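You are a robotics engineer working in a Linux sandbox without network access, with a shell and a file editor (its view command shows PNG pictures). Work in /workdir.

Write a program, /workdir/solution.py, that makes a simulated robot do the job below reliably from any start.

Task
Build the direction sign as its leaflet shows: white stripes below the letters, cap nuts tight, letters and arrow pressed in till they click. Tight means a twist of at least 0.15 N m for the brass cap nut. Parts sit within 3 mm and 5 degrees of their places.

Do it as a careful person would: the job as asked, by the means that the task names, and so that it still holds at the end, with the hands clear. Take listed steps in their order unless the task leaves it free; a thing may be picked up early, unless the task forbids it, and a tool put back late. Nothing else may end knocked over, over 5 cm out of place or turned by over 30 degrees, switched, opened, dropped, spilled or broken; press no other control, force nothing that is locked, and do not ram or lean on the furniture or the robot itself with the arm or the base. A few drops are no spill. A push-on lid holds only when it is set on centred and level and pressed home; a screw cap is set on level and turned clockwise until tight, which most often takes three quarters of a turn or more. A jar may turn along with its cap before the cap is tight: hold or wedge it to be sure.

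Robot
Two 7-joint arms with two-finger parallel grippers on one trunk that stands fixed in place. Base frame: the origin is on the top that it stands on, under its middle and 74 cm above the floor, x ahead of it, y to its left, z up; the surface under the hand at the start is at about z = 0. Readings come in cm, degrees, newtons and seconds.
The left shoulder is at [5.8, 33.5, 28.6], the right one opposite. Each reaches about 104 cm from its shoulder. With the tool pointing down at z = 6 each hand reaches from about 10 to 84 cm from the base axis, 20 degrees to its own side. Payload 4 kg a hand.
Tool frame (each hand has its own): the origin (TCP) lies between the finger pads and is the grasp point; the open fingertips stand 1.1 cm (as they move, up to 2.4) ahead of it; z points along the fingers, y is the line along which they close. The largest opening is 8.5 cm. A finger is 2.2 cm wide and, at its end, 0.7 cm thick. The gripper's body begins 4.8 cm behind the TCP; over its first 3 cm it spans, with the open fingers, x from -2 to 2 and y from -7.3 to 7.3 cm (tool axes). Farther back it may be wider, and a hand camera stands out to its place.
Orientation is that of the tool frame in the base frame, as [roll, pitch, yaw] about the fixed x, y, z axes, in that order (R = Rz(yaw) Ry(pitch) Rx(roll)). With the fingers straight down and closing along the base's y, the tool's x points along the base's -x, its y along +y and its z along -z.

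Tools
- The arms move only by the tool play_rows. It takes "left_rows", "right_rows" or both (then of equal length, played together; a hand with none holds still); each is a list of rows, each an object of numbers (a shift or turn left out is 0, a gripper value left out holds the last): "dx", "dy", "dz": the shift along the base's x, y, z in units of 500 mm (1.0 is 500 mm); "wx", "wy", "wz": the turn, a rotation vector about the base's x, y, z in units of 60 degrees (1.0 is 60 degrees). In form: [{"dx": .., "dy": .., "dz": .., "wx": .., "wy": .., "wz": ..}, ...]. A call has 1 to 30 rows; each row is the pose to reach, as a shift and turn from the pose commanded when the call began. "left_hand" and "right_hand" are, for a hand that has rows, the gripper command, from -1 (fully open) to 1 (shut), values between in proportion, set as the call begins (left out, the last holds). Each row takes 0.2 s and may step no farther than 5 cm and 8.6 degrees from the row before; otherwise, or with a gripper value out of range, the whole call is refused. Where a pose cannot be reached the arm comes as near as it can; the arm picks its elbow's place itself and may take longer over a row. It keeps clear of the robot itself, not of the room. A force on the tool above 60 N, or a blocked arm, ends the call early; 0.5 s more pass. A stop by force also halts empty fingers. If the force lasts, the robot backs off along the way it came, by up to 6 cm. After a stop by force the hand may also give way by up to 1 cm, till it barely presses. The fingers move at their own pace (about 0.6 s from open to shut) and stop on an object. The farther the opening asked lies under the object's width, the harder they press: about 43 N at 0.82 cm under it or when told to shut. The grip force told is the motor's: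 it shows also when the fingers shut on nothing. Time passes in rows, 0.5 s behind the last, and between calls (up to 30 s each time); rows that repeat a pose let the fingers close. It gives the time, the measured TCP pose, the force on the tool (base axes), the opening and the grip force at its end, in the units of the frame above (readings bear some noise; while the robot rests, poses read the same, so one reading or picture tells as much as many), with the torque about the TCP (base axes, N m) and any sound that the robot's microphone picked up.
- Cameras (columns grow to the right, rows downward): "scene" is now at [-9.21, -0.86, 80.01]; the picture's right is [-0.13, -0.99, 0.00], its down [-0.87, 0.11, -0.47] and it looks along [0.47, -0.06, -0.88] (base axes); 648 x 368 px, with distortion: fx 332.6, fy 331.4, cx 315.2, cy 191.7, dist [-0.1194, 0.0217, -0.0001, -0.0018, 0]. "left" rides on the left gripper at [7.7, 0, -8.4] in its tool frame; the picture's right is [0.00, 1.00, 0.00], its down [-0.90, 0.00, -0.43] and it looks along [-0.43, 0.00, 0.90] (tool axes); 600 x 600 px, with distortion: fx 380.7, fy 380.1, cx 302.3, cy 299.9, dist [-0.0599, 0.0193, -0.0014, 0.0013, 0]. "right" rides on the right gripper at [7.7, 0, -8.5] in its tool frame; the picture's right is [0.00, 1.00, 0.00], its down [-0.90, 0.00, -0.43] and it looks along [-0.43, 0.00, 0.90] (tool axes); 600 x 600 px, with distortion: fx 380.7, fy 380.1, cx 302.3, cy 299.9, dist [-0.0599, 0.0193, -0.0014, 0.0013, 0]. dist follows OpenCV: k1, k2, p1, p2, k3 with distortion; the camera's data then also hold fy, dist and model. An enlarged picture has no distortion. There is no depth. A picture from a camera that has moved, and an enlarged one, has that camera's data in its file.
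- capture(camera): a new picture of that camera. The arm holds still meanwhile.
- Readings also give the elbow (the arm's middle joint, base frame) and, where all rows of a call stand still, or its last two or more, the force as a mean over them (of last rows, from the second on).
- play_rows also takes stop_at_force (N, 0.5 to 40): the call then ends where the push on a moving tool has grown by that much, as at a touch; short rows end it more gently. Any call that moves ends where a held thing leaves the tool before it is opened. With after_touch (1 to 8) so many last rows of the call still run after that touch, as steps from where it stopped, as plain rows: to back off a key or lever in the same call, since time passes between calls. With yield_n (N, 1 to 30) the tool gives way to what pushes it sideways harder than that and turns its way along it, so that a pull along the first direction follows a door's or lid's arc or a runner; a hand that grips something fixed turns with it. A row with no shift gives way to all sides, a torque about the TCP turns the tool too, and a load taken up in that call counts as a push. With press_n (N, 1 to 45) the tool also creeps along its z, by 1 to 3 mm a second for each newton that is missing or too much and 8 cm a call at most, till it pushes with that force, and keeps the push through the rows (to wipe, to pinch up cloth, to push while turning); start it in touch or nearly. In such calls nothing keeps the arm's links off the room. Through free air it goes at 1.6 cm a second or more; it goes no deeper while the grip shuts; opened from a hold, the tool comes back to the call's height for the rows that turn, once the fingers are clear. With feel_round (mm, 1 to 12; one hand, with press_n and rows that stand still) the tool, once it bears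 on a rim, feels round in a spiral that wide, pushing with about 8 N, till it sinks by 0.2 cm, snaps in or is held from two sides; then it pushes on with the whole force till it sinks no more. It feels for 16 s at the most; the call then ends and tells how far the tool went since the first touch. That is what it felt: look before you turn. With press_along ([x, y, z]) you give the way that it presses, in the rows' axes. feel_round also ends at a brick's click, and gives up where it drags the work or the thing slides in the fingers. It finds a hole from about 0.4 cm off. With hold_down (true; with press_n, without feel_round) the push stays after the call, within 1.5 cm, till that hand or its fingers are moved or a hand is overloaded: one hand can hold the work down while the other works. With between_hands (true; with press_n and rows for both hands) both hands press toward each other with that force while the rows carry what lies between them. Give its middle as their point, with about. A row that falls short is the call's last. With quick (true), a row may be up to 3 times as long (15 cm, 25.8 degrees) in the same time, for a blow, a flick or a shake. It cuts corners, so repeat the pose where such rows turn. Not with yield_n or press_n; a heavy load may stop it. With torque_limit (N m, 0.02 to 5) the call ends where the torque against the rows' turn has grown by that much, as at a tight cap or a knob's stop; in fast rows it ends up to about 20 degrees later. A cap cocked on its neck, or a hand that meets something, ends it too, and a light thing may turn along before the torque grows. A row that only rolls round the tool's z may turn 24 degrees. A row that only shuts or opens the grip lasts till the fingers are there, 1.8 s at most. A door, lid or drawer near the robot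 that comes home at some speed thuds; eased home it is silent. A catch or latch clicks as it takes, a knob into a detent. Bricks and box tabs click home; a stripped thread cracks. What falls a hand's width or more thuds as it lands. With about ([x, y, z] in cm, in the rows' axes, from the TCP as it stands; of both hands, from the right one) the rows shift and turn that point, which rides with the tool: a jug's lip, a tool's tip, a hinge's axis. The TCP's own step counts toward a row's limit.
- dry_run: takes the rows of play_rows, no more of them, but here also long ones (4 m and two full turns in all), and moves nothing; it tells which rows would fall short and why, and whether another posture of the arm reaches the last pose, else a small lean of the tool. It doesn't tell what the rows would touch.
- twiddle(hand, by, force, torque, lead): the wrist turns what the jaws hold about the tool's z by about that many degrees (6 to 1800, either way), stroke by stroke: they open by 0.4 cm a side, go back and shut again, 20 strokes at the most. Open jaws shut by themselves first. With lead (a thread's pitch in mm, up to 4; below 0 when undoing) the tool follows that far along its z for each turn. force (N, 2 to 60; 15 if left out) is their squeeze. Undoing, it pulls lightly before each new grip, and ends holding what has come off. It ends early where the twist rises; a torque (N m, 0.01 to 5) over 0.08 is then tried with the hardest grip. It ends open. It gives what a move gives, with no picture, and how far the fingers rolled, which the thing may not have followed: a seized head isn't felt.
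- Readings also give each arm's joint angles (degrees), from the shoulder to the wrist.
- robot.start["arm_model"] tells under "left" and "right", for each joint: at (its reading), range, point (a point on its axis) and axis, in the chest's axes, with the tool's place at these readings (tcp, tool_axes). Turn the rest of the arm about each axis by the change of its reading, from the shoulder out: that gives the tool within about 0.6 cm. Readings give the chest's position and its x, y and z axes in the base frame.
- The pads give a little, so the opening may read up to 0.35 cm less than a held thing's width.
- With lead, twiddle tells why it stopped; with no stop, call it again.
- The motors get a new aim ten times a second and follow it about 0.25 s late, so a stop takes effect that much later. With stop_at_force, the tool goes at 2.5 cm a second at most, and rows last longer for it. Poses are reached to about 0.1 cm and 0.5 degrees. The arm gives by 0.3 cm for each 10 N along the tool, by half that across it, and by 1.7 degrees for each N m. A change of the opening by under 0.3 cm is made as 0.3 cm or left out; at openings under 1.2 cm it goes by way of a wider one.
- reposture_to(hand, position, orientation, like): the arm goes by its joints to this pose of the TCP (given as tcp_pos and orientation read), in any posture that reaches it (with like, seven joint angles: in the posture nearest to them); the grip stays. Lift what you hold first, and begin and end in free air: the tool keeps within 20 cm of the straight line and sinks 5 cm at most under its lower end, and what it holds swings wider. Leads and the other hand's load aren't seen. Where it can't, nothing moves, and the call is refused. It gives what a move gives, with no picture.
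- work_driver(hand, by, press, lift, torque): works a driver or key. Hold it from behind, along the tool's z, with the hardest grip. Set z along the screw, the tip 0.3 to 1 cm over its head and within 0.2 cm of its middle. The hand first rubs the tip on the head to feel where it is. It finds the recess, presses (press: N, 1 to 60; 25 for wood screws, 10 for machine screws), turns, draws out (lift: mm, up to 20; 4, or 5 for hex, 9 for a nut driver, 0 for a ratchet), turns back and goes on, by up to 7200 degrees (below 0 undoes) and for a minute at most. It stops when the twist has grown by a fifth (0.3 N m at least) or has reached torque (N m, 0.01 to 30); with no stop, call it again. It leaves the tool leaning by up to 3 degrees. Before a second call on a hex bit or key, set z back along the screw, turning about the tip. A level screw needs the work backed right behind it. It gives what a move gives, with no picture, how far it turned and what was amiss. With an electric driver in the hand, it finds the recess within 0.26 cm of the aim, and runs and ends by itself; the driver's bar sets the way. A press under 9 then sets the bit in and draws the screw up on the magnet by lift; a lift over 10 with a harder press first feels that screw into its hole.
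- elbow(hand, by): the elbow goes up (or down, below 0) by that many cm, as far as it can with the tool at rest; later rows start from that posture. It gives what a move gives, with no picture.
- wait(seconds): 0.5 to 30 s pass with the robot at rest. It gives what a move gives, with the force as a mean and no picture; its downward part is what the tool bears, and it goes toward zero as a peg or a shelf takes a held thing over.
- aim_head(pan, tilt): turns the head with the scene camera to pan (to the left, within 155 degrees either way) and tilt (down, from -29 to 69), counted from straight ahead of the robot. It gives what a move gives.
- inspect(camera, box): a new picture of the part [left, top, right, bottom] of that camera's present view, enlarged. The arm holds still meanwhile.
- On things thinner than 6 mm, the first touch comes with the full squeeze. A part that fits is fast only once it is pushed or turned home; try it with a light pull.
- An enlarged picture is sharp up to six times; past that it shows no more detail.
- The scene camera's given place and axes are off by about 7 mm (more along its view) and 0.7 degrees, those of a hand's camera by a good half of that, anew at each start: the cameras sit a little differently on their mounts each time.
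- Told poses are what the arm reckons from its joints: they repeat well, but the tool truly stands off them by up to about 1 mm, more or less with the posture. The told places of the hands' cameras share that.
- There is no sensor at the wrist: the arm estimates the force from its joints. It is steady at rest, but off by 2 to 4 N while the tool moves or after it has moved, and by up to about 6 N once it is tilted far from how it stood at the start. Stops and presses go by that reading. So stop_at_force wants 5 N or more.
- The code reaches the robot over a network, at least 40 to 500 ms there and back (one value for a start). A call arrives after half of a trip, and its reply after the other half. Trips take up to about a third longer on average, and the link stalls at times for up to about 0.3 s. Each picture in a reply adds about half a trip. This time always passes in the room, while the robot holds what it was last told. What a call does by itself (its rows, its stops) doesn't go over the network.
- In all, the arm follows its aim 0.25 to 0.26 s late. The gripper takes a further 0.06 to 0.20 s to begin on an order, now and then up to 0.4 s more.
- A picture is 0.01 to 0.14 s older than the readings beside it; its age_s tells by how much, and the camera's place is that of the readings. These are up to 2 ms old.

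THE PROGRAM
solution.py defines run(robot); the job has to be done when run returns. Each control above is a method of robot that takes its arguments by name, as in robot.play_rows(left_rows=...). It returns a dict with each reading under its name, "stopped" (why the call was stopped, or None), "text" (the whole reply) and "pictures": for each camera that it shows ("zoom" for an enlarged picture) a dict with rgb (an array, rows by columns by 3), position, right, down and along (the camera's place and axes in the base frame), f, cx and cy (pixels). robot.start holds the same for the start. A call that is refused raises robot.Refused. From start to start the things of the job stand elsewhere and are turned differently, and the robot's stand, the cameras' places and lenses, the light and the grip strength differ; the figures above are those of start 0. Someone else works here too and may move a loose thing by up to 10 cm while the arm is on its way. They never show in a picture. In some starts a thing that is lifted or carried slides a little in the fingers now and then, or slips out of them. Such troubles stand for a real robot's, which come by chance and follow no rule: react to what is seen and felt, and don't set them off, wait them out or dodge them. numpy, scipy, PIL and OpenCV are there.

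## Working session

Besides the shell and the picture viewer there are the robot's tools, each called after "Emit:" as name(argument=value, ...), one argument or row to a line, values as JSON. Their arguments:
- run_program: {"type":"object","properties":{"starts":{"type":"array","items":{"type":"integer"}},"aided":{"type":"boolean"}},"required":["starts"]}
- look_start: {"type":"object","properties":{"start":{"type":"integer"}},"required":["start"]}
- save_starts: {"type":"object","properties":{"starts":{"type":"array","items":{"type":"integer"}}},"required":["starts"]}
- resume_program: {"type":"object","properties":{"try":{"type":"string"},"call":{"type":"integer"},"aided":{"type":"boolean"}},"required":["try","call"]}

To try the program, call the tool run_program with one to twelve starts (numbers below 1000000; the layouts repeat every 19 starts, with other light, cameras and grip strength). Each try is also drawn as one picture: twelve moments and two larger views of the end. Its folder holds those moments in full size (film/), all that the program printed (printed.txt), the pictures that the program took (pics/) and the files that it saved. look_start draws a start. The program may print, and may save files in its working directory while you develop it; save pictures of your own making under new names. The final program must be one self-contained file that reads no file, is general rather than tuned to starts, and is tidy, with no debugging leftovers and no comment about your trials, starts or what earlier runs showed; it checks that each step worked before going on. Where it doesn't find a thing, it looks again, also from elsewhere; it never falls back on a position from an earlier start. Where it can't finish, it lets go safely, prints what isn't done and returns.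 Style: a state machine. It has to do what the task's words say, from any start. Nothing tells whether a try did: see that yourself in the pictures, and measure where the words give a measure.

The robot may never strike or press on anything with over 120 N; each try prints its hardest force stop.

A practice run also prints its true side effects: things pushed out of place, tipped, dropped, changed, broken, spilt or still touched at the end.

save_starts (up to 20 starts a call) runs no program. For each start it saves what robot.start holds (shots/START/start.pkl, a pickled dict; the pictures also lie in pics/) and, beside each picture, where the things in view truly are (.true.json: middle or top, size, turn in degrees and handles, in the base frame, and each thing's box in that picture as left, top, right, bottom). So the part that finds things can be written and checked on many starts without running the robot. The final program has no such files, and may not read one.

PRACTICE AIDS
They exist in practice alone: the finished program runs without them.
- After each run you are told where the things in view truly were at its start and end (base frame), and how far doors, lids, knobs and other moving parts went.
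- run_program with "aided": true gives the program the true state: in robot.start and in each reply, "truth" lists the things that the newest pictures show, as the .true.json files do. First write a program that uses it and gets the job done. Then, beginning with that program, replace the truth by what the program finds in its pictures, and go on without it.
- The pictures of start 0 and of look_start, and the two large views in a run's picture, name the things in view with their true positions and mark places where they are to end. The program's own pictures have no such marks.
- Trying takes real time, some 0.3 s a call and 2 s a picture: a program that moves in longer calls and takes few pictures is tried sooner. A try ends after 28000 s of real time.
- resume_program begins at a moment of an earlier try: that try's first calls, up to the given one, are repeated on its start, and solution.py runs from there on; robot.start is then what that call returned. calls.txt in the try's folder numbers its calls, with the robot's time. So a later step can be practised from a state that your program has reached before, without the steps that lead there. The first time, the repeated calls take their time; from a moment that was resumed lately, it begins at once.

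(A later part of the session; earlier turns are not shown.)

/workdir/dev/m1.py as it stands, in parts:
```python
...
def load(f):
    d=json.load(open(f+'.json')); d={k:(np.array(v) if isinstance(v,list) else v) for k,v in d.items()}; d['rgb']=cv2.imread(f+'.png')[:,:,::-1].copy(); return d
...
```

Emit:
run_program(
  starts=[79,87,90,93,86,76,81,83,92,94],
  aided=true,
)

```text
start 79: the program ran to its end; ended at 1515 s after 809 calls; force stops 0; side effects: none; picture: runs/028_start79/film.png
truly, at the start (base frame, cm): dark sign backplate middle [33.2, -2.5, 2.2], turned -90.0 degrees; green sign slat middle [37.2, -33.0, 1.9], turned 0.0 degrees; blue sign slat middle [37.2, -42.0, 1.9], turned 0.0 degrees; standoff barrel middle [16.0, 11.2, 0.9], turned -31.0 degrees; standoff barrel middle [21.1, 12.7, 0.9], turned -75.0 degrees; standoff barrel middle [40.7, 46.9, 0.9], turned 48.0 degrees; standoff barrel middle [32.1, 42.8, 0.9], turned 73.0 degrees; brass cap nut middle [15.7, -4.1, 0.7], turned 8.0 degrees; brass cap nut middle [30.0, -23.3, 0.7], turned 134.0 degrees; brass cap nut middle [28.1, -48.9, 0.7], turned 58.0 degrees; brass cap nut middle [45.4, -14.1, 0.7], turned 6.0 degrees; white letter e middle [9.1, 17.0, 1.0], turned 20.0 degrees; white letter x middle [15.8, 16.0, 1.0], turned -99.0 degrees; white letter i middle [47.4, 8.5, 0.6], turned 158.0 degrees; white letter t middle [21.0, 23.1, 0.8], turned -179.0 degrees; white letter w middle [22.7, 41.8, 0.9], turned 0.0 degrees
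truly, at the end (base frame, cm): dark sign backplate middle [33.2, -2.3, 2.2], turned -90.0 degrees; green sign slat middle [37.7, -2.3, 3.3], turned -90.0 degrees; blue sign slat middle [28.6, -2.4, 3.3], turned -90.0 degrees; brass cap nut middle [28.6, 9.8, 4.3], turned -6.0 degrees; brass cap nut middle [28.7, -14.6, 4.3], turned 120.0 degrees; brass cap nut middle [37.6, 9.9, 4.3], turned 95.0 degrees; brass cap nut middle [37.7, -14.5, 4.3], turned -8.0 degrees; white letter e middle [37.7, 3.3, 3.8], turned -90.0 degrees; white letter x middle [37.7, -1.0, 3.8], turned -90.0 degrees; white letter i middle [37.7, -4.4, 3.8], turned -90.0 degrees; white letter t middle [37.7, -7.7, 3.8], turned -90.0 degrees; white letter w middle [28.6, 2.8, 3.8], turned -90.0 degrees; white letter c middle [28.6, -2.5, 3.8], turned -90.0 degrees; white pinned arrow middle [28.6, -8.2, 3.8], turned -89.0 degrees
The sign is built.
troubles 0
end at call 809 clock 1514.8 cpu 184 MB 361

start 87: the program ran to its end; ended at 1486 s after 837 calls; force stops 0; side effects: none; picture: runs/028_start87/film.png
truly, at the start (base frame, cm): dark sign backplate middle [27.3, 4.1, 2.2], turned -63.0 degrees; green sign slat middle [37.2, -23.0, 1.9], turned 0.0 degrees; blue sign slat middle [37.2, -32.0, 1.9], turned 0.0 degrees; standoff barrel middle [14.5, 27.4, 0.9], turned 47.0 degrees; standoff barrel middle [14.5, 31.3, 0.9], turned -174.0 degrees; standoff barrel middle [57.5, 31.7, 0.9], turned -109.0 degrees; brass cap nut middle [20.7, -20.1, 0.7], turned 109.0 degrees; brass cap nut middle [20.0, -30.5, 0.7], turned 119.0 degrees; brass cap nut middle [33.2, -42.3, 0.7], turned -54.0 degrees; brass cap nut middle [12.5, -21.6, 0.7], turned 13.0 degrees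; white letter e middle [38.5, 29.0, 1.3], turned -56.0 degrees; white letter x middle [54.3, 40.3, 1.0], turned -17.0 degrees; white letter i middle [33.4, 55.9, 0.6], turned 84.0 degrees; white letter t middle [16.4, 35.7, 0.8], turned -72.0 degrees; white letter w middle [34.4, 50.4, 0.9], turned 19.0 degrees; white letter c middle [27.0, 35.0, 1.6], turned -90.0 degrees
truly, at the end (base frame, cm): dark sign backplate middle [27.5, 4.1, 2.2], turned -64.0 degrees; green sign slat middle [31.6, 6.0, 3.3], turned -64.0 degrees; blue sign slat middle [23.4, 2.1, 3.3], turned -64.0 degrees; brass cap nut middle [28.8, -8.9, 4.3], turned 95.0 degrees; brass cap nut middle [36.9, -5.0, 4.3], turned 166.0 degrees; brass cap nut middle [26.2, 17.0, 4.3], turned -3.0 degrees; brass cap nut middle [18.1, 13.1, 4.3], turned -3.0 degrees; white letter e middle [29.1, 11.0, 3.8], turned -64.0 degrees; white letter x middle [31.0, 7.1, 3.8], turned -65.0 degrees; white letter i middle [32.5, 4.1, 3.8], turned -64.0 degrees; white letter t middle [33.9, 1.1, 3.8], turned -64.0 degrees; white letter w middle [21.1, 6.8, 3.8], turned -64.0 degrees; white letter c middle [23.5, 2.1, 3.8], turned -64.0 degrees; white pinned arrow middle [26.0, -3.1, 3.8], turned -64.0 degrees
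The sign is built.
troubles 2
end at call 837 clock 1485.6 cpu 177 MB 361

start 90: the program ran to its end; ended at 1519 s after 804 calls; force stops 0; side effects: none; picture: runs/028_start90/film.png
truly, at the start (base frame, cm): dark sign backplate middle [34.3, -2.9, 2.2], turned -93.0 degrees; green sign slat middle [37.2, -33.0, 1.9], turned 0.0 degrees; blue sign slat middle [37.2, -42.0, 1.9], turned 0.0 degrees; standoff barrel middle [10.3, -1.1, 0.9], turned 4.0 degrees; standoff barrel middle [16.7, 1.3, 0.9], turned 112.0 degrees; standoff barrel middle [8.3, 19.3, 0.9], turned 70.0 degrees; standoff barrel middle [14.9, 19.3, 0.9], turned -28.0 degrees; brass cap nut middle [46.9, -23.9, 0.7], turned 124.0 degrees; brass cap nut middle [56.1, -33.7, 0.7], turned -86.0 degrees; brass cap nut middle [16.0, -26.8, 0.7], turned -102.0 degrees; brass cap nut middle [30.1, -52.6, 0.7], turned -105.0 degrees; white letter e middle [46.9, 39.9, 1.0], turned 136.0 degrees; white letter x middle [51.3, 33.7, 1.1], turned 16.0 degrees; white letter i middle [62.6, 34.3, 0.6], turned 22.0 degrees; white letter t middle [32.2, 41.1, 0.8], turned -46.0 degrees; white letter w middle [47.6, 18.1, 0.9], turned 119.0 degrees
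truly, at the end (base frame, cm): dark sign backplate middle [34.2, -2.8, 2.2], turned -92.0 degrees; green sign slat middle [38.7, -2.9, 3.3], turned -92.0 degrees; blue sign slat middle [29.7, -2.6, 3.3], turned -92.0 degrees; brass cap nut middle [38.3, -15.2, 4.3], turned 111.0 degrees; brass cap nut middle [39.2, 9.2, 4.3], turned -14.0 degrees; brass cap nut middle [29.3, -14.9, 4.3], turned -102.0 degrees; brass cap nut middle [30.2, 9.5, 4.3], turned -58.0 degrees; white letter e middle [38.9, 2.7, 3.8], turned -92.0 degrees; white letter x middle [38.7, -1.6, 3.8], turned -92.0 degrees; white letter i middle [38.6, -5.0, 3.8], turned -93.0 degrees; white letter t middle [38.5, -8.3, 3.8], turned -92.0 degrees; white letter w middle [29.9, 2.6, 3.8], turned -92.0 degrees; white letter c middle [29.7, -2.7, 3.8], turned -92.0 degrees; white pinned arrow middle [29.5, -8.4, 3.8], turned -92.0 degrees
The sign is built.
troubles 1
end at call 804 clock 1518.6 cpu 176 MB 360

start 93: the program ran to its end; ended at 1440 s after 809 calls; force stops 0; side effects: none; picture: runs/028_start93/film.png
truly, at the start (base frame, cm): dark sign backplate middle [33.2, -2.5, 2.2], turned -90.0 degrees; green sign slat middle [37.2, -33.0, 1.9], turned 0.0 degrees; blue sign slat middle [37.2, -42.0, 1.9], turned 0.0 degrees; standoff barrel middle [47.6, 17.8, 0.9], turned 11.0 degrees; standoff barrel middle [47.6, -6.4, 0.9], turned 51.0 degrees; standoff barrel middle [19.4, 14.8, 0.9], turned -42.0 degrees; standoff barrel middle [18.6, 20.1, 0.9], turned -126.0 degrees; brass cap nut middle [20.6, -1.6, 0.7], turned -93.0 degrees; brass cap nut middle [16.6, -29.0, 0.7], turned 69.0 degrees; brass cap nut middle [22.1, -27.8, 0.7], turned -99.0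 degrees; brass cap nut middle [46.3, -17.3, 0.7], turned -108.0 degrees; white letter e middle [39.6, 18.3, 1.0], turned 179.0 degrees; white letter x middle [12.4, 3.3, 1.0], turned -140.0 degrees; white letter i middle [47.9, 40.8, 0.6], turned -6.0 degrees; white letter t middle [33.6, 44.0, 0.8], turned 97.0 degrees; white letter w middle [48.6, 2.5, 0.9], turned 83.0 degrees
truly, at the end (base frame, cm): dark sign backplate middle [33.0, -2.4, 2.2], turned -90.0 degrees; green sign slat middle [37.5, -2.4, 3.3], turned -90.0 degrees; blue sign slat middle [28.5, -2.3, 3.3], turned -90.0 degrees; brass cap nut middle [28.6, 9.8, 4.3], turned -109.0 degrees; brass cap nut middle [37.6, 9.7, 4.3], turned 147.0 degrees; brass cap nut middle [28.5, -14.6, 4.3], turned -84.0 degrees; brass cap nut middle [37.5, -14.7, 4.3], turned -122.0 degrees; white letter e middle [37.6, 3.2, 3.8], turned -91.0 degrees; white letter x middle [37.5, -1.1, 3.8], turned -90.0 degrees; white letter i middle [37.5, -4.5, 3.8], turned 90.0 degrees; white letter t middle [37.5, -7.8, 3.8], turned -91.0 degrees; white letter w middle [28.5, 2.9, 3.8], turned -90.0 degrees; white letter c middle [28.5, -2.4, 3.8], turned -90.0 degrees; white pinned arrow middle [28.4, -8.1, 3.8], turned -90.0 degrees
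The sign is built.
troubles 0
end at call 809 clock 1440.4 cpu 165 MB 356

start 86: the program ran to its end; ended at 1489 s after 776 calls; force stops 0; side effects: none; picture: runs/028_start86/film.png
truly, at the start (base frame, cm): dark sign backplate middle [32.8, -19.4, 2.2], turned -93.0 degrees; green sign slat middle [37.2, -48.0, 1.9], turned 0.0 degrees; blue sign slat middle [37.2, -57.0, 1.9], turned 0.0 degrees; standoff barrel middle [56.9, 5.7, 0.9], turned 177.0 degrees; standoff barrel middle [39.9, 2.6, 0.9], turned 121.0 degrees; standoff barrel middle [17.6, 17.3, 0.9], turned 1.0 degrees; standoff barrel middle [11.8, 3.8, 0.9], turned -136.0 degrees; brass cap nut middle [19.1, -21.9, 0.7], turned -166.0 degrees; brass cap nut middle [14.7, -17.0, 0.7], turned 155.0 degrees; brass cap nut middle [50.0, -12.6, 0.7], turned 40.0 degrees; brass cap nut middle [47.0, -21.9, 0.7], turned -75.0 degrees; white letter e middle [50.7, 9.1, 1.4], turned 146.0 degrees; white letter x middle [14.4, 27.3, 1.0], turned 79.0 degrees; white letter i middle [49.0, 1.2, 0.6], turned -109.0 degrees; white letter t middle [22.7, 5.1, 0.8], turned 96.0 degrees; white letter w middle [35.5, 28.5, 0.9], turned 35.0 degrees
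truly, at the end (base frame, cm): dark sign backplate middle [32.7, -19.5, 2.2], turned -93.0 degrees; green sign slat middle [37.2, -19.7, 3.3], turned -93.0 degrees; blue sign slat middle [28.2, -19.3, 3.3], turned -93.0 degrees; brass cap nut middle [28.8, -7.0, 4.3], turned -169.0 degrees; brass cap nut middle [37.8, -7.5, 4.3], turned 179.0 degrees; brass cap nut middle [36.6, -31.9, 4.3], turned -5.0 degrees; brass cap nut middle [27.6, -31.4, 4.3], turned -109.0 degrees; white letter e middle [37.5, -14.1, 3.8], turned -93.0 degrees; white letter x middle [37.3, -18.4, 3.8], turned -93.0 degrees; white letter i middle [37.1, -21.8, 3.8], turned 87.0 degrees; white letter t middle [36.9, -25.1, 3.8], turned -93.0 degrees; white letter w middle [28.5, -14.1, 3.8], turned -93.0 degrees; white letter c middle [28.2, -19.4, 3.8], turned -93.0 degrees; white pinned arrow middle [28.0, -25.1, 3.8], turned -93.0 degrees
The sign is built.
troubles 0
end at call 776 clock 1488.6 cpu 136 MB 360

start 76: the program ran to its end; ended at 1733 s after 816 calls; force stops 0; side effects: none; picture: runs/028_start76/film.png
truly, at the start (base frame, cm): dark sign backplate middle [33.3, -9.1, 2.2], turned -91.0 degrees; green sign slat middle [37.2, -38.0, 1.9], turned 0.0 degrees; blue sign slat middle [37.2, -47.0, 1.9], turned 0.0 degrees; standoff barrel middle [21.5, -16.5, 0.9], turned -173.0 degrees; standoff barrel middle [13.1, 1.3, 0.9], turned -54.0 degrees; standoff barrel middle [47.4, -1.1, 0.9], turned 20.0 degrees; standoff barrel middle [47.1, -7.0, 0.9], turned 109.0 degrees; brass cap nut middle [48.1, -14.1, 0.7], turned -158.0 degrees; brass cap nut middle [40.3, -32.3, 0.7], turned 98.0 degrees; brass cap nut middle [30.2, -57.0, 0.7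], turned -40.0 degrees; brass cap nut middle [20.5, -27.5, 0.7], turned -156.0 degrees; white letter e middle [61.9, 26.9, 1.0], turned -113.0 degrees; white letter x middle [34.1, 41.6, 1.0], turned -93.0 degrees; white letter i middle [48.7, 37.0, 0.6], turned 139.0 degrees; white letter t middle [47.3, 7.8, 0.8], turned 86.0 degrees; white letter w middle [27.6, 11.8, 0.9], turned -150.0 degrees
truly, at the end (base frame, cm): dark sign backplate middle [33.2, -9.1, 2.2], turned -90.0 degrees; green sign slat middle [37.8, -9.1, 3.3], turned -90.0 degrees; blue sign slat middle [28.6, -9.2, 3.3], turned -90.0 degrees; brass cap nut middle [37.6, -21.3, 4.3], turned -172.0 degrees; brass cap nut middle [37.7, 3.1, 4.3], turned 81.0 degrees; brass cap nut middle [28.7, 3.1, 4.3], turned -27.0 degrees; brass cap nut middle [28.6, -21.3, 4.3], turned -170.0 degrees; white letter e middle [37.8, -3.5, 3.8], turned -90.0 degrees; white letter x middle [37.8, -7.8, 3.8], turned -91.0 degrees; white letter i middle [37.7, -11.2, 3.8], turned 89.0 degrees; white letter t middle [37.7, -14.5, 3.8], turned -90.0 degrees; white letter w middle [28.7, -4.0, 3.8], turned -90.0 degrees; white letter c middle [28.6, -9.3, 3.8], turned -91.0 degrees; white pinned arrow middle [28.6, -15.0, 3.8], turned -90.0 degrees
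The sign is built.
troubles 1
end at call 816 clock 1732.6 cpu 170 MB 360

start 81: the program ran to its end; ended at 1571 s after 795 calls; force stops 0; side effects: none; picture: runs/028_start81/film.png
truly, at the start (base frame, cm): dark sign backplate middle [34.9, -18.4, 2.2], turned 93.0 degrees; green sign slat middle [37.2, -43.0, 1.9], turned 0.0 degrees; blue sign slat middle [37.2, -52.0, 1.9], turned 0.0 degrees; standoff barrel middle [19.2, -17.1, 0.9], turned -96.0 degrees; standoff barrel middle [17.0, 4.4, 0.9], turned 144.0 degrees; standoff barrel middle [61.2, 20.0, 0.9], turned -177.0 degrees; standoff barrel middle [48.8, -11.3, 0.9], turned 179.0 degrees; brass cap nut middle [19.6, -28.0, 0.7], turned 96.0 degrees; brass cap nut middle [48.8, 0.5, 0.7], turned -136.0 degrees; brass cap nut middle [14.0, -12.7, 0.7], turned -163.0 degrees; brass cap nut middle [30.3, -59.6, 0.7], turned -107.0 degrees; white letter e middle [15.9, 11.6, 1.0], turned 4.0 degrees; white letter x middle [9.4, 15.4, 1.0], turned 110.0 degrees; white letter i middle [7.9, 9.2, 0.6], turned 15.0 degrees; white letter t middle [39.6, 2.7, 0.8], turned -81.0 degrees; white letter w middle [53.9, 26.2, 0.9], turned -51.0 degrees
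truly, at the end (base frame, cm): dark sign backplate middle [34.8, -18.3, 2.2], turned 93.0 degrees; green sign slat middle [39.3, -18.1, 3.3], turned -87.0 degrees; blue sign slat middle [30.4, -18.5, 3.3], turned -87.0 degrees; brass cap nut middle [31.0, -30.8, 4.3], turned 114.0 degrees; brass cap nut middle [38.7, -5.9, 4.3], turned -150.0 degrees; brass cap nut middle [29.7, -6.4, 4.3], turned -177.0 degrees; brass cap nut middle [40.0, -30.3, 4.3], turned -30.0 degrees; white letter e middle [39.0, -12.6, 3.8], turned -87.0 degrees; white letter x middle [39.2, -16.8, 3.8], turned 93.0 degrees; white letter i middle [39.4, -20.2, 3.8], turned -87.0 degrees; white letter t middle [39.6, -23.5, 3.8], turned -88.0 degrees; white letter w middle [30.1, -13.3, 3.8], turned -87.0 degrees; white letter c middle [30.4, -18.6, 3.8], turned -87.0 degrees; white pinned arrow middle [30.7, -24.3, 3.8], turned -87.0 degrees
The sign is built.
troubles 0
end at call 795 clock 1570.9 cpu 152 MB 355

start 83: the program ran to its end; ended at 1496 s after 792 calls; force stops 0; side effects: none; picture: runs/028_start83/film.png
truly, at the start (base frame, cm): dark sign backplate middle [33.2, -12.5, 2.2], turned -90.0 degrees; green sign slat middle [37.2, -43.0, 1.9], turned 0.0 degrees; blue sign slat middle [37.2, -52.0, 1.9], turned 0.0 degrees; standoff barrel middle [49.3, -9.3, 0.9], turned 56.0 degrees; standoff barrel middle [47.2, -5.4, 0.9], turned 82.0 degrees; standoff barrel middle [20.2, -9.8, 0.9], turned -58.0 degrees; standoff barrel middle [14.0, 22.5, 0.9], turned 155.0 degrees; brass cap nut middle [29.0, -31.7, 0.7], turned -155.0 degrees; brass cap nut middle [46.7, -15.4, 0.7], turned 51.0 degrees; brass cap nut middle [35.9, -35.0, 0.7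], turned -156.0 degrees; white letter e middle [57.8, 12.9, 1.0], turned -145.0 degrees; white letter x middle [38.6, 32.1, 1.0], turned -125.0 degrees; white letter i middle [48.8, 6.7, 0.6], turned -173.0 degrees; white letter t middle [12.8, -10.0, 0.8], turned -14.0 degrees; white letter w middle [15.1, 14.6, 0.9], turned -11.0 degrees; white letter c middle [15.3, 8.0, 0.9], turned 82.0 degrees
truly, at the end (base frame, cm): dark sign backplate middle [33.4, -12.4, 2.2], turned -89.0 degrees; green sign slat middle [37.9, -12.3, 3.3], turned -89.0 degrees; blue sign slat middle [29.0, -12.5, 3.3], turned -89.0 degrees; brass cap nut middle [29.1, -24.6, 4.3], turned -172.0 degrees; brass cap nut middle [28.7, -0.2, 4.3], turned -119.0 degrees; brass cap nut middle [38.1, -24.5, 4.3], turned 49.0 degrees; brass cap nut middle [37.7, -0.1, 4.3], turned -170.0 degrees; white letter e middle [37.9, -6.7, 3.8], turned -89.0 degrees; white letter x middle [37.9, -11.0, 3.8], turned -89.0 degrees; white letter i middle [38.0, -14.4, 3.8], turned -89.0 degrees; white letter t middle [38.0, -17.7, 3.8], turned -89.0 degrees; white letter w middle [28.9, -7.3, 3.8], turned -89.0 degrees; white letter c middle [29.0, -12.6, 3.8], turned -89.0 degrees; white pinned arrow middle [29.0, -18.3, 3.8], turned -89.0 degrees
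The sign is built.
troubles 0
end at call 792 clock 1495.6 cpu 154 MB 361

start 92: the program ran to its end; ended at 1427 s after 797 calls; force stops 0; side effects: none; picture: runs/028_start92/film.png
truly, at the start (base frame, cm): dark sign backplate middle [34.0, -10.3, 2.2], turned -92.0 degrees; green sign slat middle [37.2, -43.0, 1.9], turned 0.0 degrees; blue sign slat middle [37.2, -52.0, 1.9], turned 0.0 degrees; standoff barrel middle [21.3, -17.6, 0.9], turned 38.0 degrees; standoff barrel middle [17.5, 3.5, 0.9], turned -119.0 degrees; standoff barrel middle [49.9, 1.6, 0.9], turned -149.0 degrees; standoff barrel middle [17.9, -11.3, 0.9], turned 72.0 degrees; brass cap nut middle [38.9, -31.5, 0.7], turned -16.0 degrees; brass cap nut middle [43.0, -38.2, 0.7], turned -22.0 degrees; brass cap nut middle [8.0, -25.4, 0.7], turned -52.0 degrees; brass cap nut middle [48.2, -22.2, 0.7], turned -119.0 degrees; white letter e middle [18.0, 10.5, 1.0], turned -108.0 degrees; white letter x middle [35.8, 29.1, 1.1], turned -108.0 degrees; white letter i middle [62.2, 16.0, 0.6], turned -173.0 degrees; white letter t middle [18.2, -5.5, 0.8], turned -161.0 degrees; white letter w middle [46.9, 30.2, 0.9], turned 146.0 degrees
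truly, at the end (base frame, cm): dark sign backplate middle [33.9, -10.7, 2.2], turned -92.0 degrees; green sign slat middle [38.4, -10.9, 3.3], turned -93.0 degrees; blue sign slat middle [29.4, -10.5, 3.3], turned -92.0 degrees; brass cap nut middle [38.9, 1.3, 4.3], turned -60.0 degrees; brass cap nut middle [29.9, 1.6, 4.3], turned 83.0 degrees; brass cap nut middle [28.9, -22.7, 4.3], turned -61.0 degrees; brass cap nut middle [37.9, -23.1, 4.3], turned -129.0 degrees; white letter e middle [38.6, -5.3, 3.8], turned -93.0 degrees; white letter x middle [38.5, -9.6, 3.8], turned 88.0 degrees; white letter i middle [38.3, -13.0, 3.8], turned -92.0 degrees; white letter t middle [38.2, -16.3, 3.8], turned -93.0 degrees; white letter w middle [29.6, -5.3, 3.8], turned -92.0 degrees; white letter c middle [29.4, -10.6, 3.8], turned -92.0 degrees; white pinned arrow middle [29.1, -16.3, 3.8], turned -93.0 degrees
The sign is built.
troubles 0
end at call 797 clock 1426.6 cpu 162 MB 351

start 94: the program ran to its end; ended at 1575 s after 871 calls; force stops 0; side effects: none; picture: runs/028_start94/film.png
truly, at the start (base frame, cm): dark sign backplate middle [28.2, -8.0, 2.2], turned -89.0 degrees; green sign slat middle [32.2, -38.0, 1.9], turned 0.0 degrees; blue sign slat middle [32.2, -47.0, 1.9], turned 0.0 degrees; standoff barrel middle [12.9, 17.2, 0.9], turned 107.0 degrees; standoff barrel middle [20.4, 33.2, 0.9], turned 175.0 degrees; standoff barrel middle [35.3, 12.0, 0.9], turned 40.0 degrees; standoff barrel middle [6.1, 9.9, 0.9], turned -136.0 degrees; brass cap nut middle [7.8, -14.1, 0.7], turned 83.0 degrees; brass cap nut middle [45.5, -52.7, 0.7], turned -13.0 degrees; brass cap nut middle [11.3, -8.4, 0.7], turned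 12.0 degrees; brass cap nut middle [14.2, -16.9, 0.7], turned 41.0 degrees; white letter e middle [41.0, -10.2, 1.0], turned -1.0 degrees; white letter x middle [16.8, 24.2, 1.0], turned 15.0 degrees; white letter i middle [50.0, 28.9, 0.6], turned -73.0 degrees; white letter t middle [47.5, 21.0, 1.1], turned 138.0 degrees; white letter w middle [37.9, 41.1, 0.9], turned 4.0 degrees
truly, at the end (base frame, cm): dark sign backplate middle [28.3, -7.9, 2.2], turned -89.0 degrees; green sign slat middle [32.8, -7.7, 3.3], turned -89.0 degrees; blue sign slat middle [23.8, -7.9, 3.3], turned -89.0 degrees; brass cap nut middle [33.0, -20.0, 4.3], turned 70.0 degrees; brass cap nut middle [32.5, 4.4, 4.3], turned 126.0 degrees; brass cap nut middle [23.5, 4.2, 4.3], turned 23.0 degrees; brass cap nut middle [24.0, -20.2, 4.3], turned 20.0 degrees; white letter e middle [32.7, -2.1, 3.8], turned -89.0 degrees; white letter x middle [32.8, -6.4, 3.8], turned 92.0 degrees; white letter i middle [32.8, -9.8, 3.8], turned 91.0 degrees; white letter t middle [32.9, -13.1, 3.8], turned -89.0 degrees; white letter w middle [23.7, -2.7, 3.8], turned -89.0 degrees; white letter c middle [23.8, -8.0, 3.8], turned -89.0 degrees; white pinned arrow middle [23.9, -13.7, 3.8], turned -89.0 degrees
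The sign is built.
troubles 3
end at call 871 clock 1574.6 cpu 206 MB 360
```

Emit:
look_start(
  start=81,
)

```text
clock: 0.0
left_tcp_pos: [41.46, 19.88, 26.26]
left_orientation: [-180.0, 0.2, 180.0]
left_force: [0.0, 0.0, 0.0]
left_ft_torque: [0.0, 0.0, 0.0]
left_gripper_width: 8.53
left_finger_force: 0.0
left_joint angles: [-11.9, 16.5, -41.1, 100.2, 11.7, 67.5, 147.5]
left_elbow: [17.21, 36.11, 69.0]
right_tcp_pos: [42.56, -17.33, 31.67]
right_orientation: [179.9, 0.0, -179.9]
right_force: [0.0, 0.0, 0.0]
right_ft_torque: [0.0, 0.0, 0.0]
right_gripper_width: 8.53
right_finger_force: 0.1
right_joint angles: [-11.1, 17.8, -46.0, 89.3, 12.9, 78.3, 144.0]
right_elbow: [17.99, -36.08, 68.81]
chest position: [0.0, 0.01, 28.57]
chest axes: [[1.0, -0.0002, 0.0], [0.0002, 1.0, 0.0], [0.0, 0.0, 1.0]]
head pan, tilt: [-8.2, 63.5]
pictures: runs/029_start81/pics/000_scene.png, runs/029_start81/pics/000_right.png, runs/029_start81/pics/000_left.png
```

```bash
cd /workdir; for s in 87 90 76 94; do echo "== $s"; grep -E "TROUBLE|CRASH" runs/028_start$s/log.txt | sed 's/  */ /g' | cut -c1-200; done
```

```text
== 87
[342 594s] TROUBLE the nut is not where it was [ 12.6 -21.7 6.6] 3.04
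[423 764s] TROUBLE the right hand fell short of its pose: stopped in row 3 (right hand): the held thing left the tool; the commanded pose is now the measured one [ 33.2 -42.3 9.2] 0.0
== 90
[96 211s] TROUBLE the barrel is not where it was [14.7 19.2 6.6] 2.69
== 76
[178 353s] TROUBLE the barrel is not where it was [ 21.6 -16.6 6.6] 2.65
== 94
[130 243s] TROUBLE the left arm was stopped: stopped in row 4 (left hand): the held thing left the tool; the commanded pose is now the measured one [28.7 6.7 12.2] 0.0
[147 263s] TROUBLE the barrel is not in its seat [32.7 6.2 18.5] 0.0
[222 411s] TROUBLE the left hand fell short of its pose: stopped in row 3 (left hand): the held thing left the tool; the commanded pose is now the measured one [28.9 6.5 8.8] 0.0
```

```bash
cd /workdir && wc -l src/* && cat mk.sh
```

```text
    79 src/00_debug.py
    98 src/10_geometry.py
   150 src/20_arm.py
   133 src/25_pictures.py
   381 src/30_body.py
   197 src/40_shapes.py
   145 src/45_fitting.py
   201 src/50_bench.py
   319 src/55_grasps.py
    93 src/60_finding.py
   176 src/62_small.py
   131 src/64_fallen.py
   234 src/70_eyes.py
   193 src/75_watching.py
   557 src/80_job.py
  3087 total
#!/bin/bash
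# ./mk.sh [exp.py]: debug build (solution.py only loads dev/run_sol.py); ./mk.sh -f: final build without the DEBUG lines
cd /workdir
cat src/[1-9]*.py src/00_debug.py > dev/sol.py
if [ "$1" = -f ]; then cat src/[1-9]*.py | grep -v '^ *DEBUG' > solution.py
else cat dev/sol.py "$@" > dev/run_sol.py; python3 -m py_compile dev/run_sol.py
echo 'exec(compile(open("/workdir/dev/run_sol.py").read(), "/workdir/dev/run_sol.py", "exec"))' > solution.py; fi
python3 -m py_compile solution.py && wc -l solution.py
```

View /workdir/runs/029_start81/pics/000_scene.png

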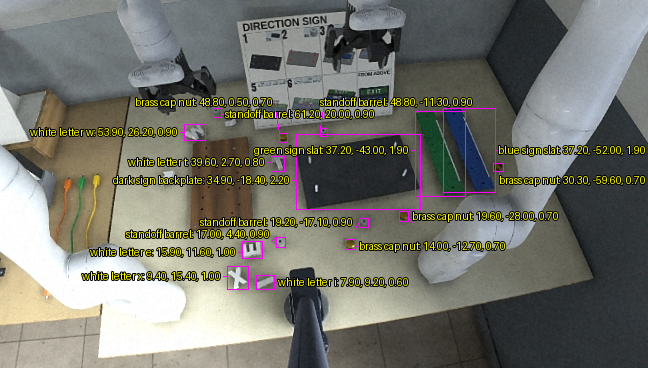

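```bash
cd /workdir && ls runs | tail -5; ls runs/029_start81 runs/029_start81/pics; cat runs/029_start81/pics/000_scene.json | head -c 1500; echo; ls shots | head -30; python3 - <<'E'
import json,glob
for s in range(19):
    for f in glob.glob(f'shots/{s}/pics/000_scene.true.json'):
        d=json.load(open(f))
        L=d if isinstance(d,list) else d.get('things',d)
        for t in L:
            if 'backplate' in json.dumps(t): print(s,json.dumps(t)[:300])
E
```

```text
028_start90
028_start92
028_start93
028_start94
029_start81
runs/029_start81:
pics

runs/029_start81/pics:
000_left.json
000_left.png
000_right.json
000_right.png
000_scene.json
000_scene.png
{"position": [-9.45, -0.95, 79.81], "right": [-0.1437, -0.9896, 0.0], "down": [-0.8856, 0.1286, -0.4464], "along": [0.4417, -0.0641, -0.8949], "f": 333.3, "cx": 315.2, "cy": 191.7, "fy": 332.1, "dist": [-0.1194, 0.0217, -0.0001, -0.0018, 0], "model": "radial", "age_s": 0.054}
0
1
10
11
12
13
14
15
16
17
18
2
3
4
5
6
7
8
9
0 {"name": "dark sign backplate", "centre": [33.3, -9.1, 2.2], "size": [31.0, 18.0, 4.3], "yaw": -91.0, "tilt": 0, "foot_top_z": [0.0, 4.3], "box": [263, 159, 387, 230]}
1 {"name": "dark sign backplate", "centre": [29.8, -27.8, 2.2], "size": [31.0, 18.0, 4.3], "yaw": -17.0, "tilt": 0, "foot_top_z": [0.0, 4.3], "box": [312, 121, 392, 225]}
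2 {"name": "dark sign backplate", "centre": [31.7, -8.5, 2.2], "size": [31.0, 18.0, 4.3], "yaw": -89.0, "tilt": 0, "foot_top_z": [0.0, 4.3], "box": [254, 126, 362, 198]}
3 {"name": "dark sign backplate", "centre": [33.2, -2.5, 2.2], "size": [31.0, 18.0, 4.3], "yaw": -90.0, "tilt": 0, "foot_top_z": [0.0, 4.3], "box": [303, 123, 426, 203]}
4 {"name": "dark sign backplate", "centre": [32.1, -7.0, 2.2], "size": [31.0, 18.0, 4.3], "yaw": -91.0, "tilt": 0, "foot_top_z": [0.0, 4.3], "box": [282, 128, 390, 184]}
5 {"name": "dark sign backplate", "centre": [34.9, -18.4, 2.2], "size": [31.0, 18.0, 4.3], "yaw": 93.0, "tilt": 0, "foot_top_z": [0.0, 4.3], "box": [243, 135, 369, 227]}
6 {"name": "dark sign backplate", "centre": [21.8, -14.0, 2.2], "size": [31.0, 18.0, 4.3], "yaw": 96.0, "tilt": 0, "foot_top_z": [0.0, 4.3], "box": [282, 167, 400, 246]}
7 {"name": "dark sign backplate", "centre": [33.2, -12.5, 2.2], "size": [31.0, 18.0, 4.3], "yaw": -90.0, "tilt": 0, "foot_top_z": [0.0, 4.3], "box": [299, 130, 405, 188]}
8 {"name": "dark sign backplate", "centre": [32.9, -13.5, 2.2], "size": [31.0, 18.0, 4.3], "yaw": -92.0, "tilt": 0, "foot_top_z": [0.0, 4.3], "box": [274, 113, 393, 184]}
9 {"name": "dark sign backplate", "centre": [34.2, -13.6, 2.2], "size": [31.0, 18.0, 4.3], "yaw": -92.0, "tilt": 0, "foot_top_z": [0.0, 4.3], "box": [262, 133, 378, 206]}
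10 {"name": "dark sign backplate", "centre": [32.8, -19.4, 2.2], "size": [31.0, 18.0, 4.3], "yaw": -93.0, "tilt": 0, "foot_top_z": [0.0, 4.3], "box": [291, 150, 425, 229]}
11 {"name": "dark sign backplate", "centre": [27.3, 4.1, 2.2], "size": [31.0, 18.0, 4.3], "yaw": -63.0, "tilt": 0, "foot_top_z": [0.0, 4.3], "box": [248, 167, 386, 266]}
12 {"name": "dark sign backplate", "centre": [22.4, -0.3, 2.2], "size": [31.0, 18.0, 4.3], "yaw": -3.0, "tilt": 0, "foot_top_z": [0.0, 4.3], "box": [291, 163, 364, 265]}
13 {"name": "dark sign backplate", "centre": [31.2, -2.2, 2.2], "size": [31.0, 18.0, 4.3], "yaw": -84.0, "tilt": 0, "foot_top_z": [0.0, 4.3], "box": [294, 185, 398, 244]}
14 {"name": "dark sign backplate", "centre": [34.3, -2.9, 2.2], "size": [31.0, 18.0, 4.3], "yaw": -93.0, "tilt": 0, "foot_top_z": [0.0, 4.3], "box": [232, 132, 343, 204]}
15 {"name": "dark sign backplate", "centre": [34.9, -26.5, 2.2], "size": [31.0, 18.0, 4.3], "yaw": -98.0, "tilt": 0, "foot_top_z": [0.0, 4.3], "box": [275, 123, 402, 202]}
16 {"name": "dark sign backplate", "centre": [34.0, -10.3, 2.2], "size": [31.0, 18.0, 4.3], "yaw": -92.0, "tilt": 0, "foot_top_z": [0.0, 4.3], "box": [249, 131, 365, 204]}
17 {"name": "dark sign backplate", "centre": [33.2, -2.5, 2.2], "size": [31.0, 18.0, 4.3], "yaw": -90.0, "tilt": 0, "foot_top_z": [0.0, 4.3], "box": [301, 201, 410, 275]}
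18 {"name": "dark sign backplate", "centre": [28.2, -8.0, 2.2], "size": [31.0, 18.0, 4.3], "yaw": -89.0, "tilt": 0, "foot_top_z": [0.0, 4.3], "box": [253, 162, 369, 239]}
```

```bash
cd /workdir; ls view | head -50; cat dev/V; cat shots/5/pics/000_scene.true.json | head -c 3000
```

```text
a.png
b.png
m0.png
m1.png
m2.png
m3.png
#!/usr/bin/env python3
# V run name... : montage of debug pictures
import sys,cv2,numpy as np,glob,os
sys.path.insert(0,'/workdir/dev'); from mont import mont
ims,ls=[],[]; run=None
for a in sys.argv[1:]:
    if 'start' in a: run=a; continue
    for f in sorted(glob.glob(f'/workdir/runs/{run}/d{a.zfill(4) if a.isdigit() else a}*.jpg')): ims.append(cv2.imread(f)[:,:,::-1]); ls.append(run[4:]+' '+os.path.basename(f)[1:-4])
mont(ims,'/workdir/view/a.png',cols=int(os.environ.get('C',min(3,len(ims)))),size=int(os.environ.get('S',500)),labels=ls)
{"time_s": 0.0, "things": [{"name": "dark sign backplate", "centre": [34.9, -18.4, 2.2], "size": [31.0, 18.0, 4.3], "yaw": 93.0, "tilt": 0, "foot_top_z": [0.0, 4.3], "box": [243, 135, 369, 227]}, {"name": "green sign slat", "centre": [37.2, -43.0, 1.9], "size": [28.0, 5.8, 0.6], "yaw": 0.0, "tilt": 0, "foot_top_z": [1.6, 2.2], "box": [348, 106, 411, 181]}, {"name": "blue sign slat", "centre": [37.2, -52.0, 1.9], "size": [28.0, 5.8, 0.6], "yaw": 0.0, "tilt": 0, "foot_top_z": [1.6, 2.2], "box": [373, 97, 437, 169]}, {"name": "standoff barrel", "centre": [19.2, -17.1, 0.9], "size": [1.9, 1.8, 1.8], "yaw": -96.0, "tilt": 0, "foot_top_z": [0.0, 1.8], "box": [321, 221, 329, 230]}, {"name": "standoff barrel", "centre": [17.0, 4.4, 0.9], "size": [1.9, 1.8, 1.8], "yaw": 144.0, "tilt": 0, "foot_top_z": [0.0, 1.8], "box": [246, 262, 254, 271]}, {"name": "standoff barrel", "centre": [61.2, 20.1, 0.9], "size": [1.9, 1.8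, 1.8], "yaw": -177.0, "tilt": 0, "foot_top_z": [0.0, 1.8], "box": [152, 151, 160, 160]}, {"name": "standoff barrel", "centre": [48.8, -11.3, 0.9], "size": [1.9, 1.8, 1.8], "yaw": 179.0, "tilt": 0, "foot_top_z": [0.0, 1.8], "box": [262, 146, 269, 154]}, {"name": "brass cap nut", "centre": [19.6, -27.9, 0.7], "size": [2.2, 2.2, 1.4], "yaw": 96.0, "tilt": 0, "foot_top_z": [0.0, 1.4], "box": [357, 204, 365, 214]}, {"name": "brass cap nut", "centre": [48.8, 0.6, 0.7], "size": [2.2, 2.2, 1.4], "yaw": -136.0, "tilt": 0, "foot_top_z": [0.0, 1.4], "box": [224, 159, 232, 168]}, {"name": "brass cap nut", "centre": [14.0, -12.7, 0.7], "size": [2.2, 2.2, 1.4], "yaw": -163.0, "tilt": 0, "foot_top_z": [0.0, 1.4], "box": [313, 245, 322, 255]}, {"name": "brass cap nut", "centre": [30.4, -59.6, 0.7], "size": [2.2, 2.2, 1.4], "yaw": -107.0, "tilt": 0, "foot_top_z": [0.0, 1.4], "box": [431, 138, 439, 145]}, {"name": "white letter e", "centre": [15.9, 11.6, 1.0], "size": [3.0, 4.2, 2.0], "yaw": 4.0, "tilt": 0, "foot_top_z": [0.0, 2.0], "box": [212, 271, 233, 291]}, {"name": "white letter x", "centre": [9.4, 15.4, 1.0], "size": [3.4, 4.2, 2.0], "yaw": 110.0, "tilt": 0, "foot_top_z": [0.0, 2.0], "box": [204, 300, 228, 325]}, {"name": "white letter i", "centre": [7.9, 9.2, 0.6], "size": [1.2, 4.2, 2.0], "yaw": 15.0, "tilt": 90, "foot_top_z": [0.0, 1.2], "box": [236, 301, 254, 318]}, {"name": "white letter t", "centre": [39.6, 2.7, 0.8], "size": [3.2, 4.2, 2.0], "yaw": -81.0, "tilt": 18, "foot_top_z": [-0.8, 2.5], "box": [221, 182, 235, 198]}, {"name": "white letter w", "centre": [53.9, 26.2, 0.9], "size": [5.2, 4.2, 2.0], "yaw": -51.0, "tilt": 13, "foot_top_z": [-0.8, 2.7], "box": [127, 172, 149, 188]}]}
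```

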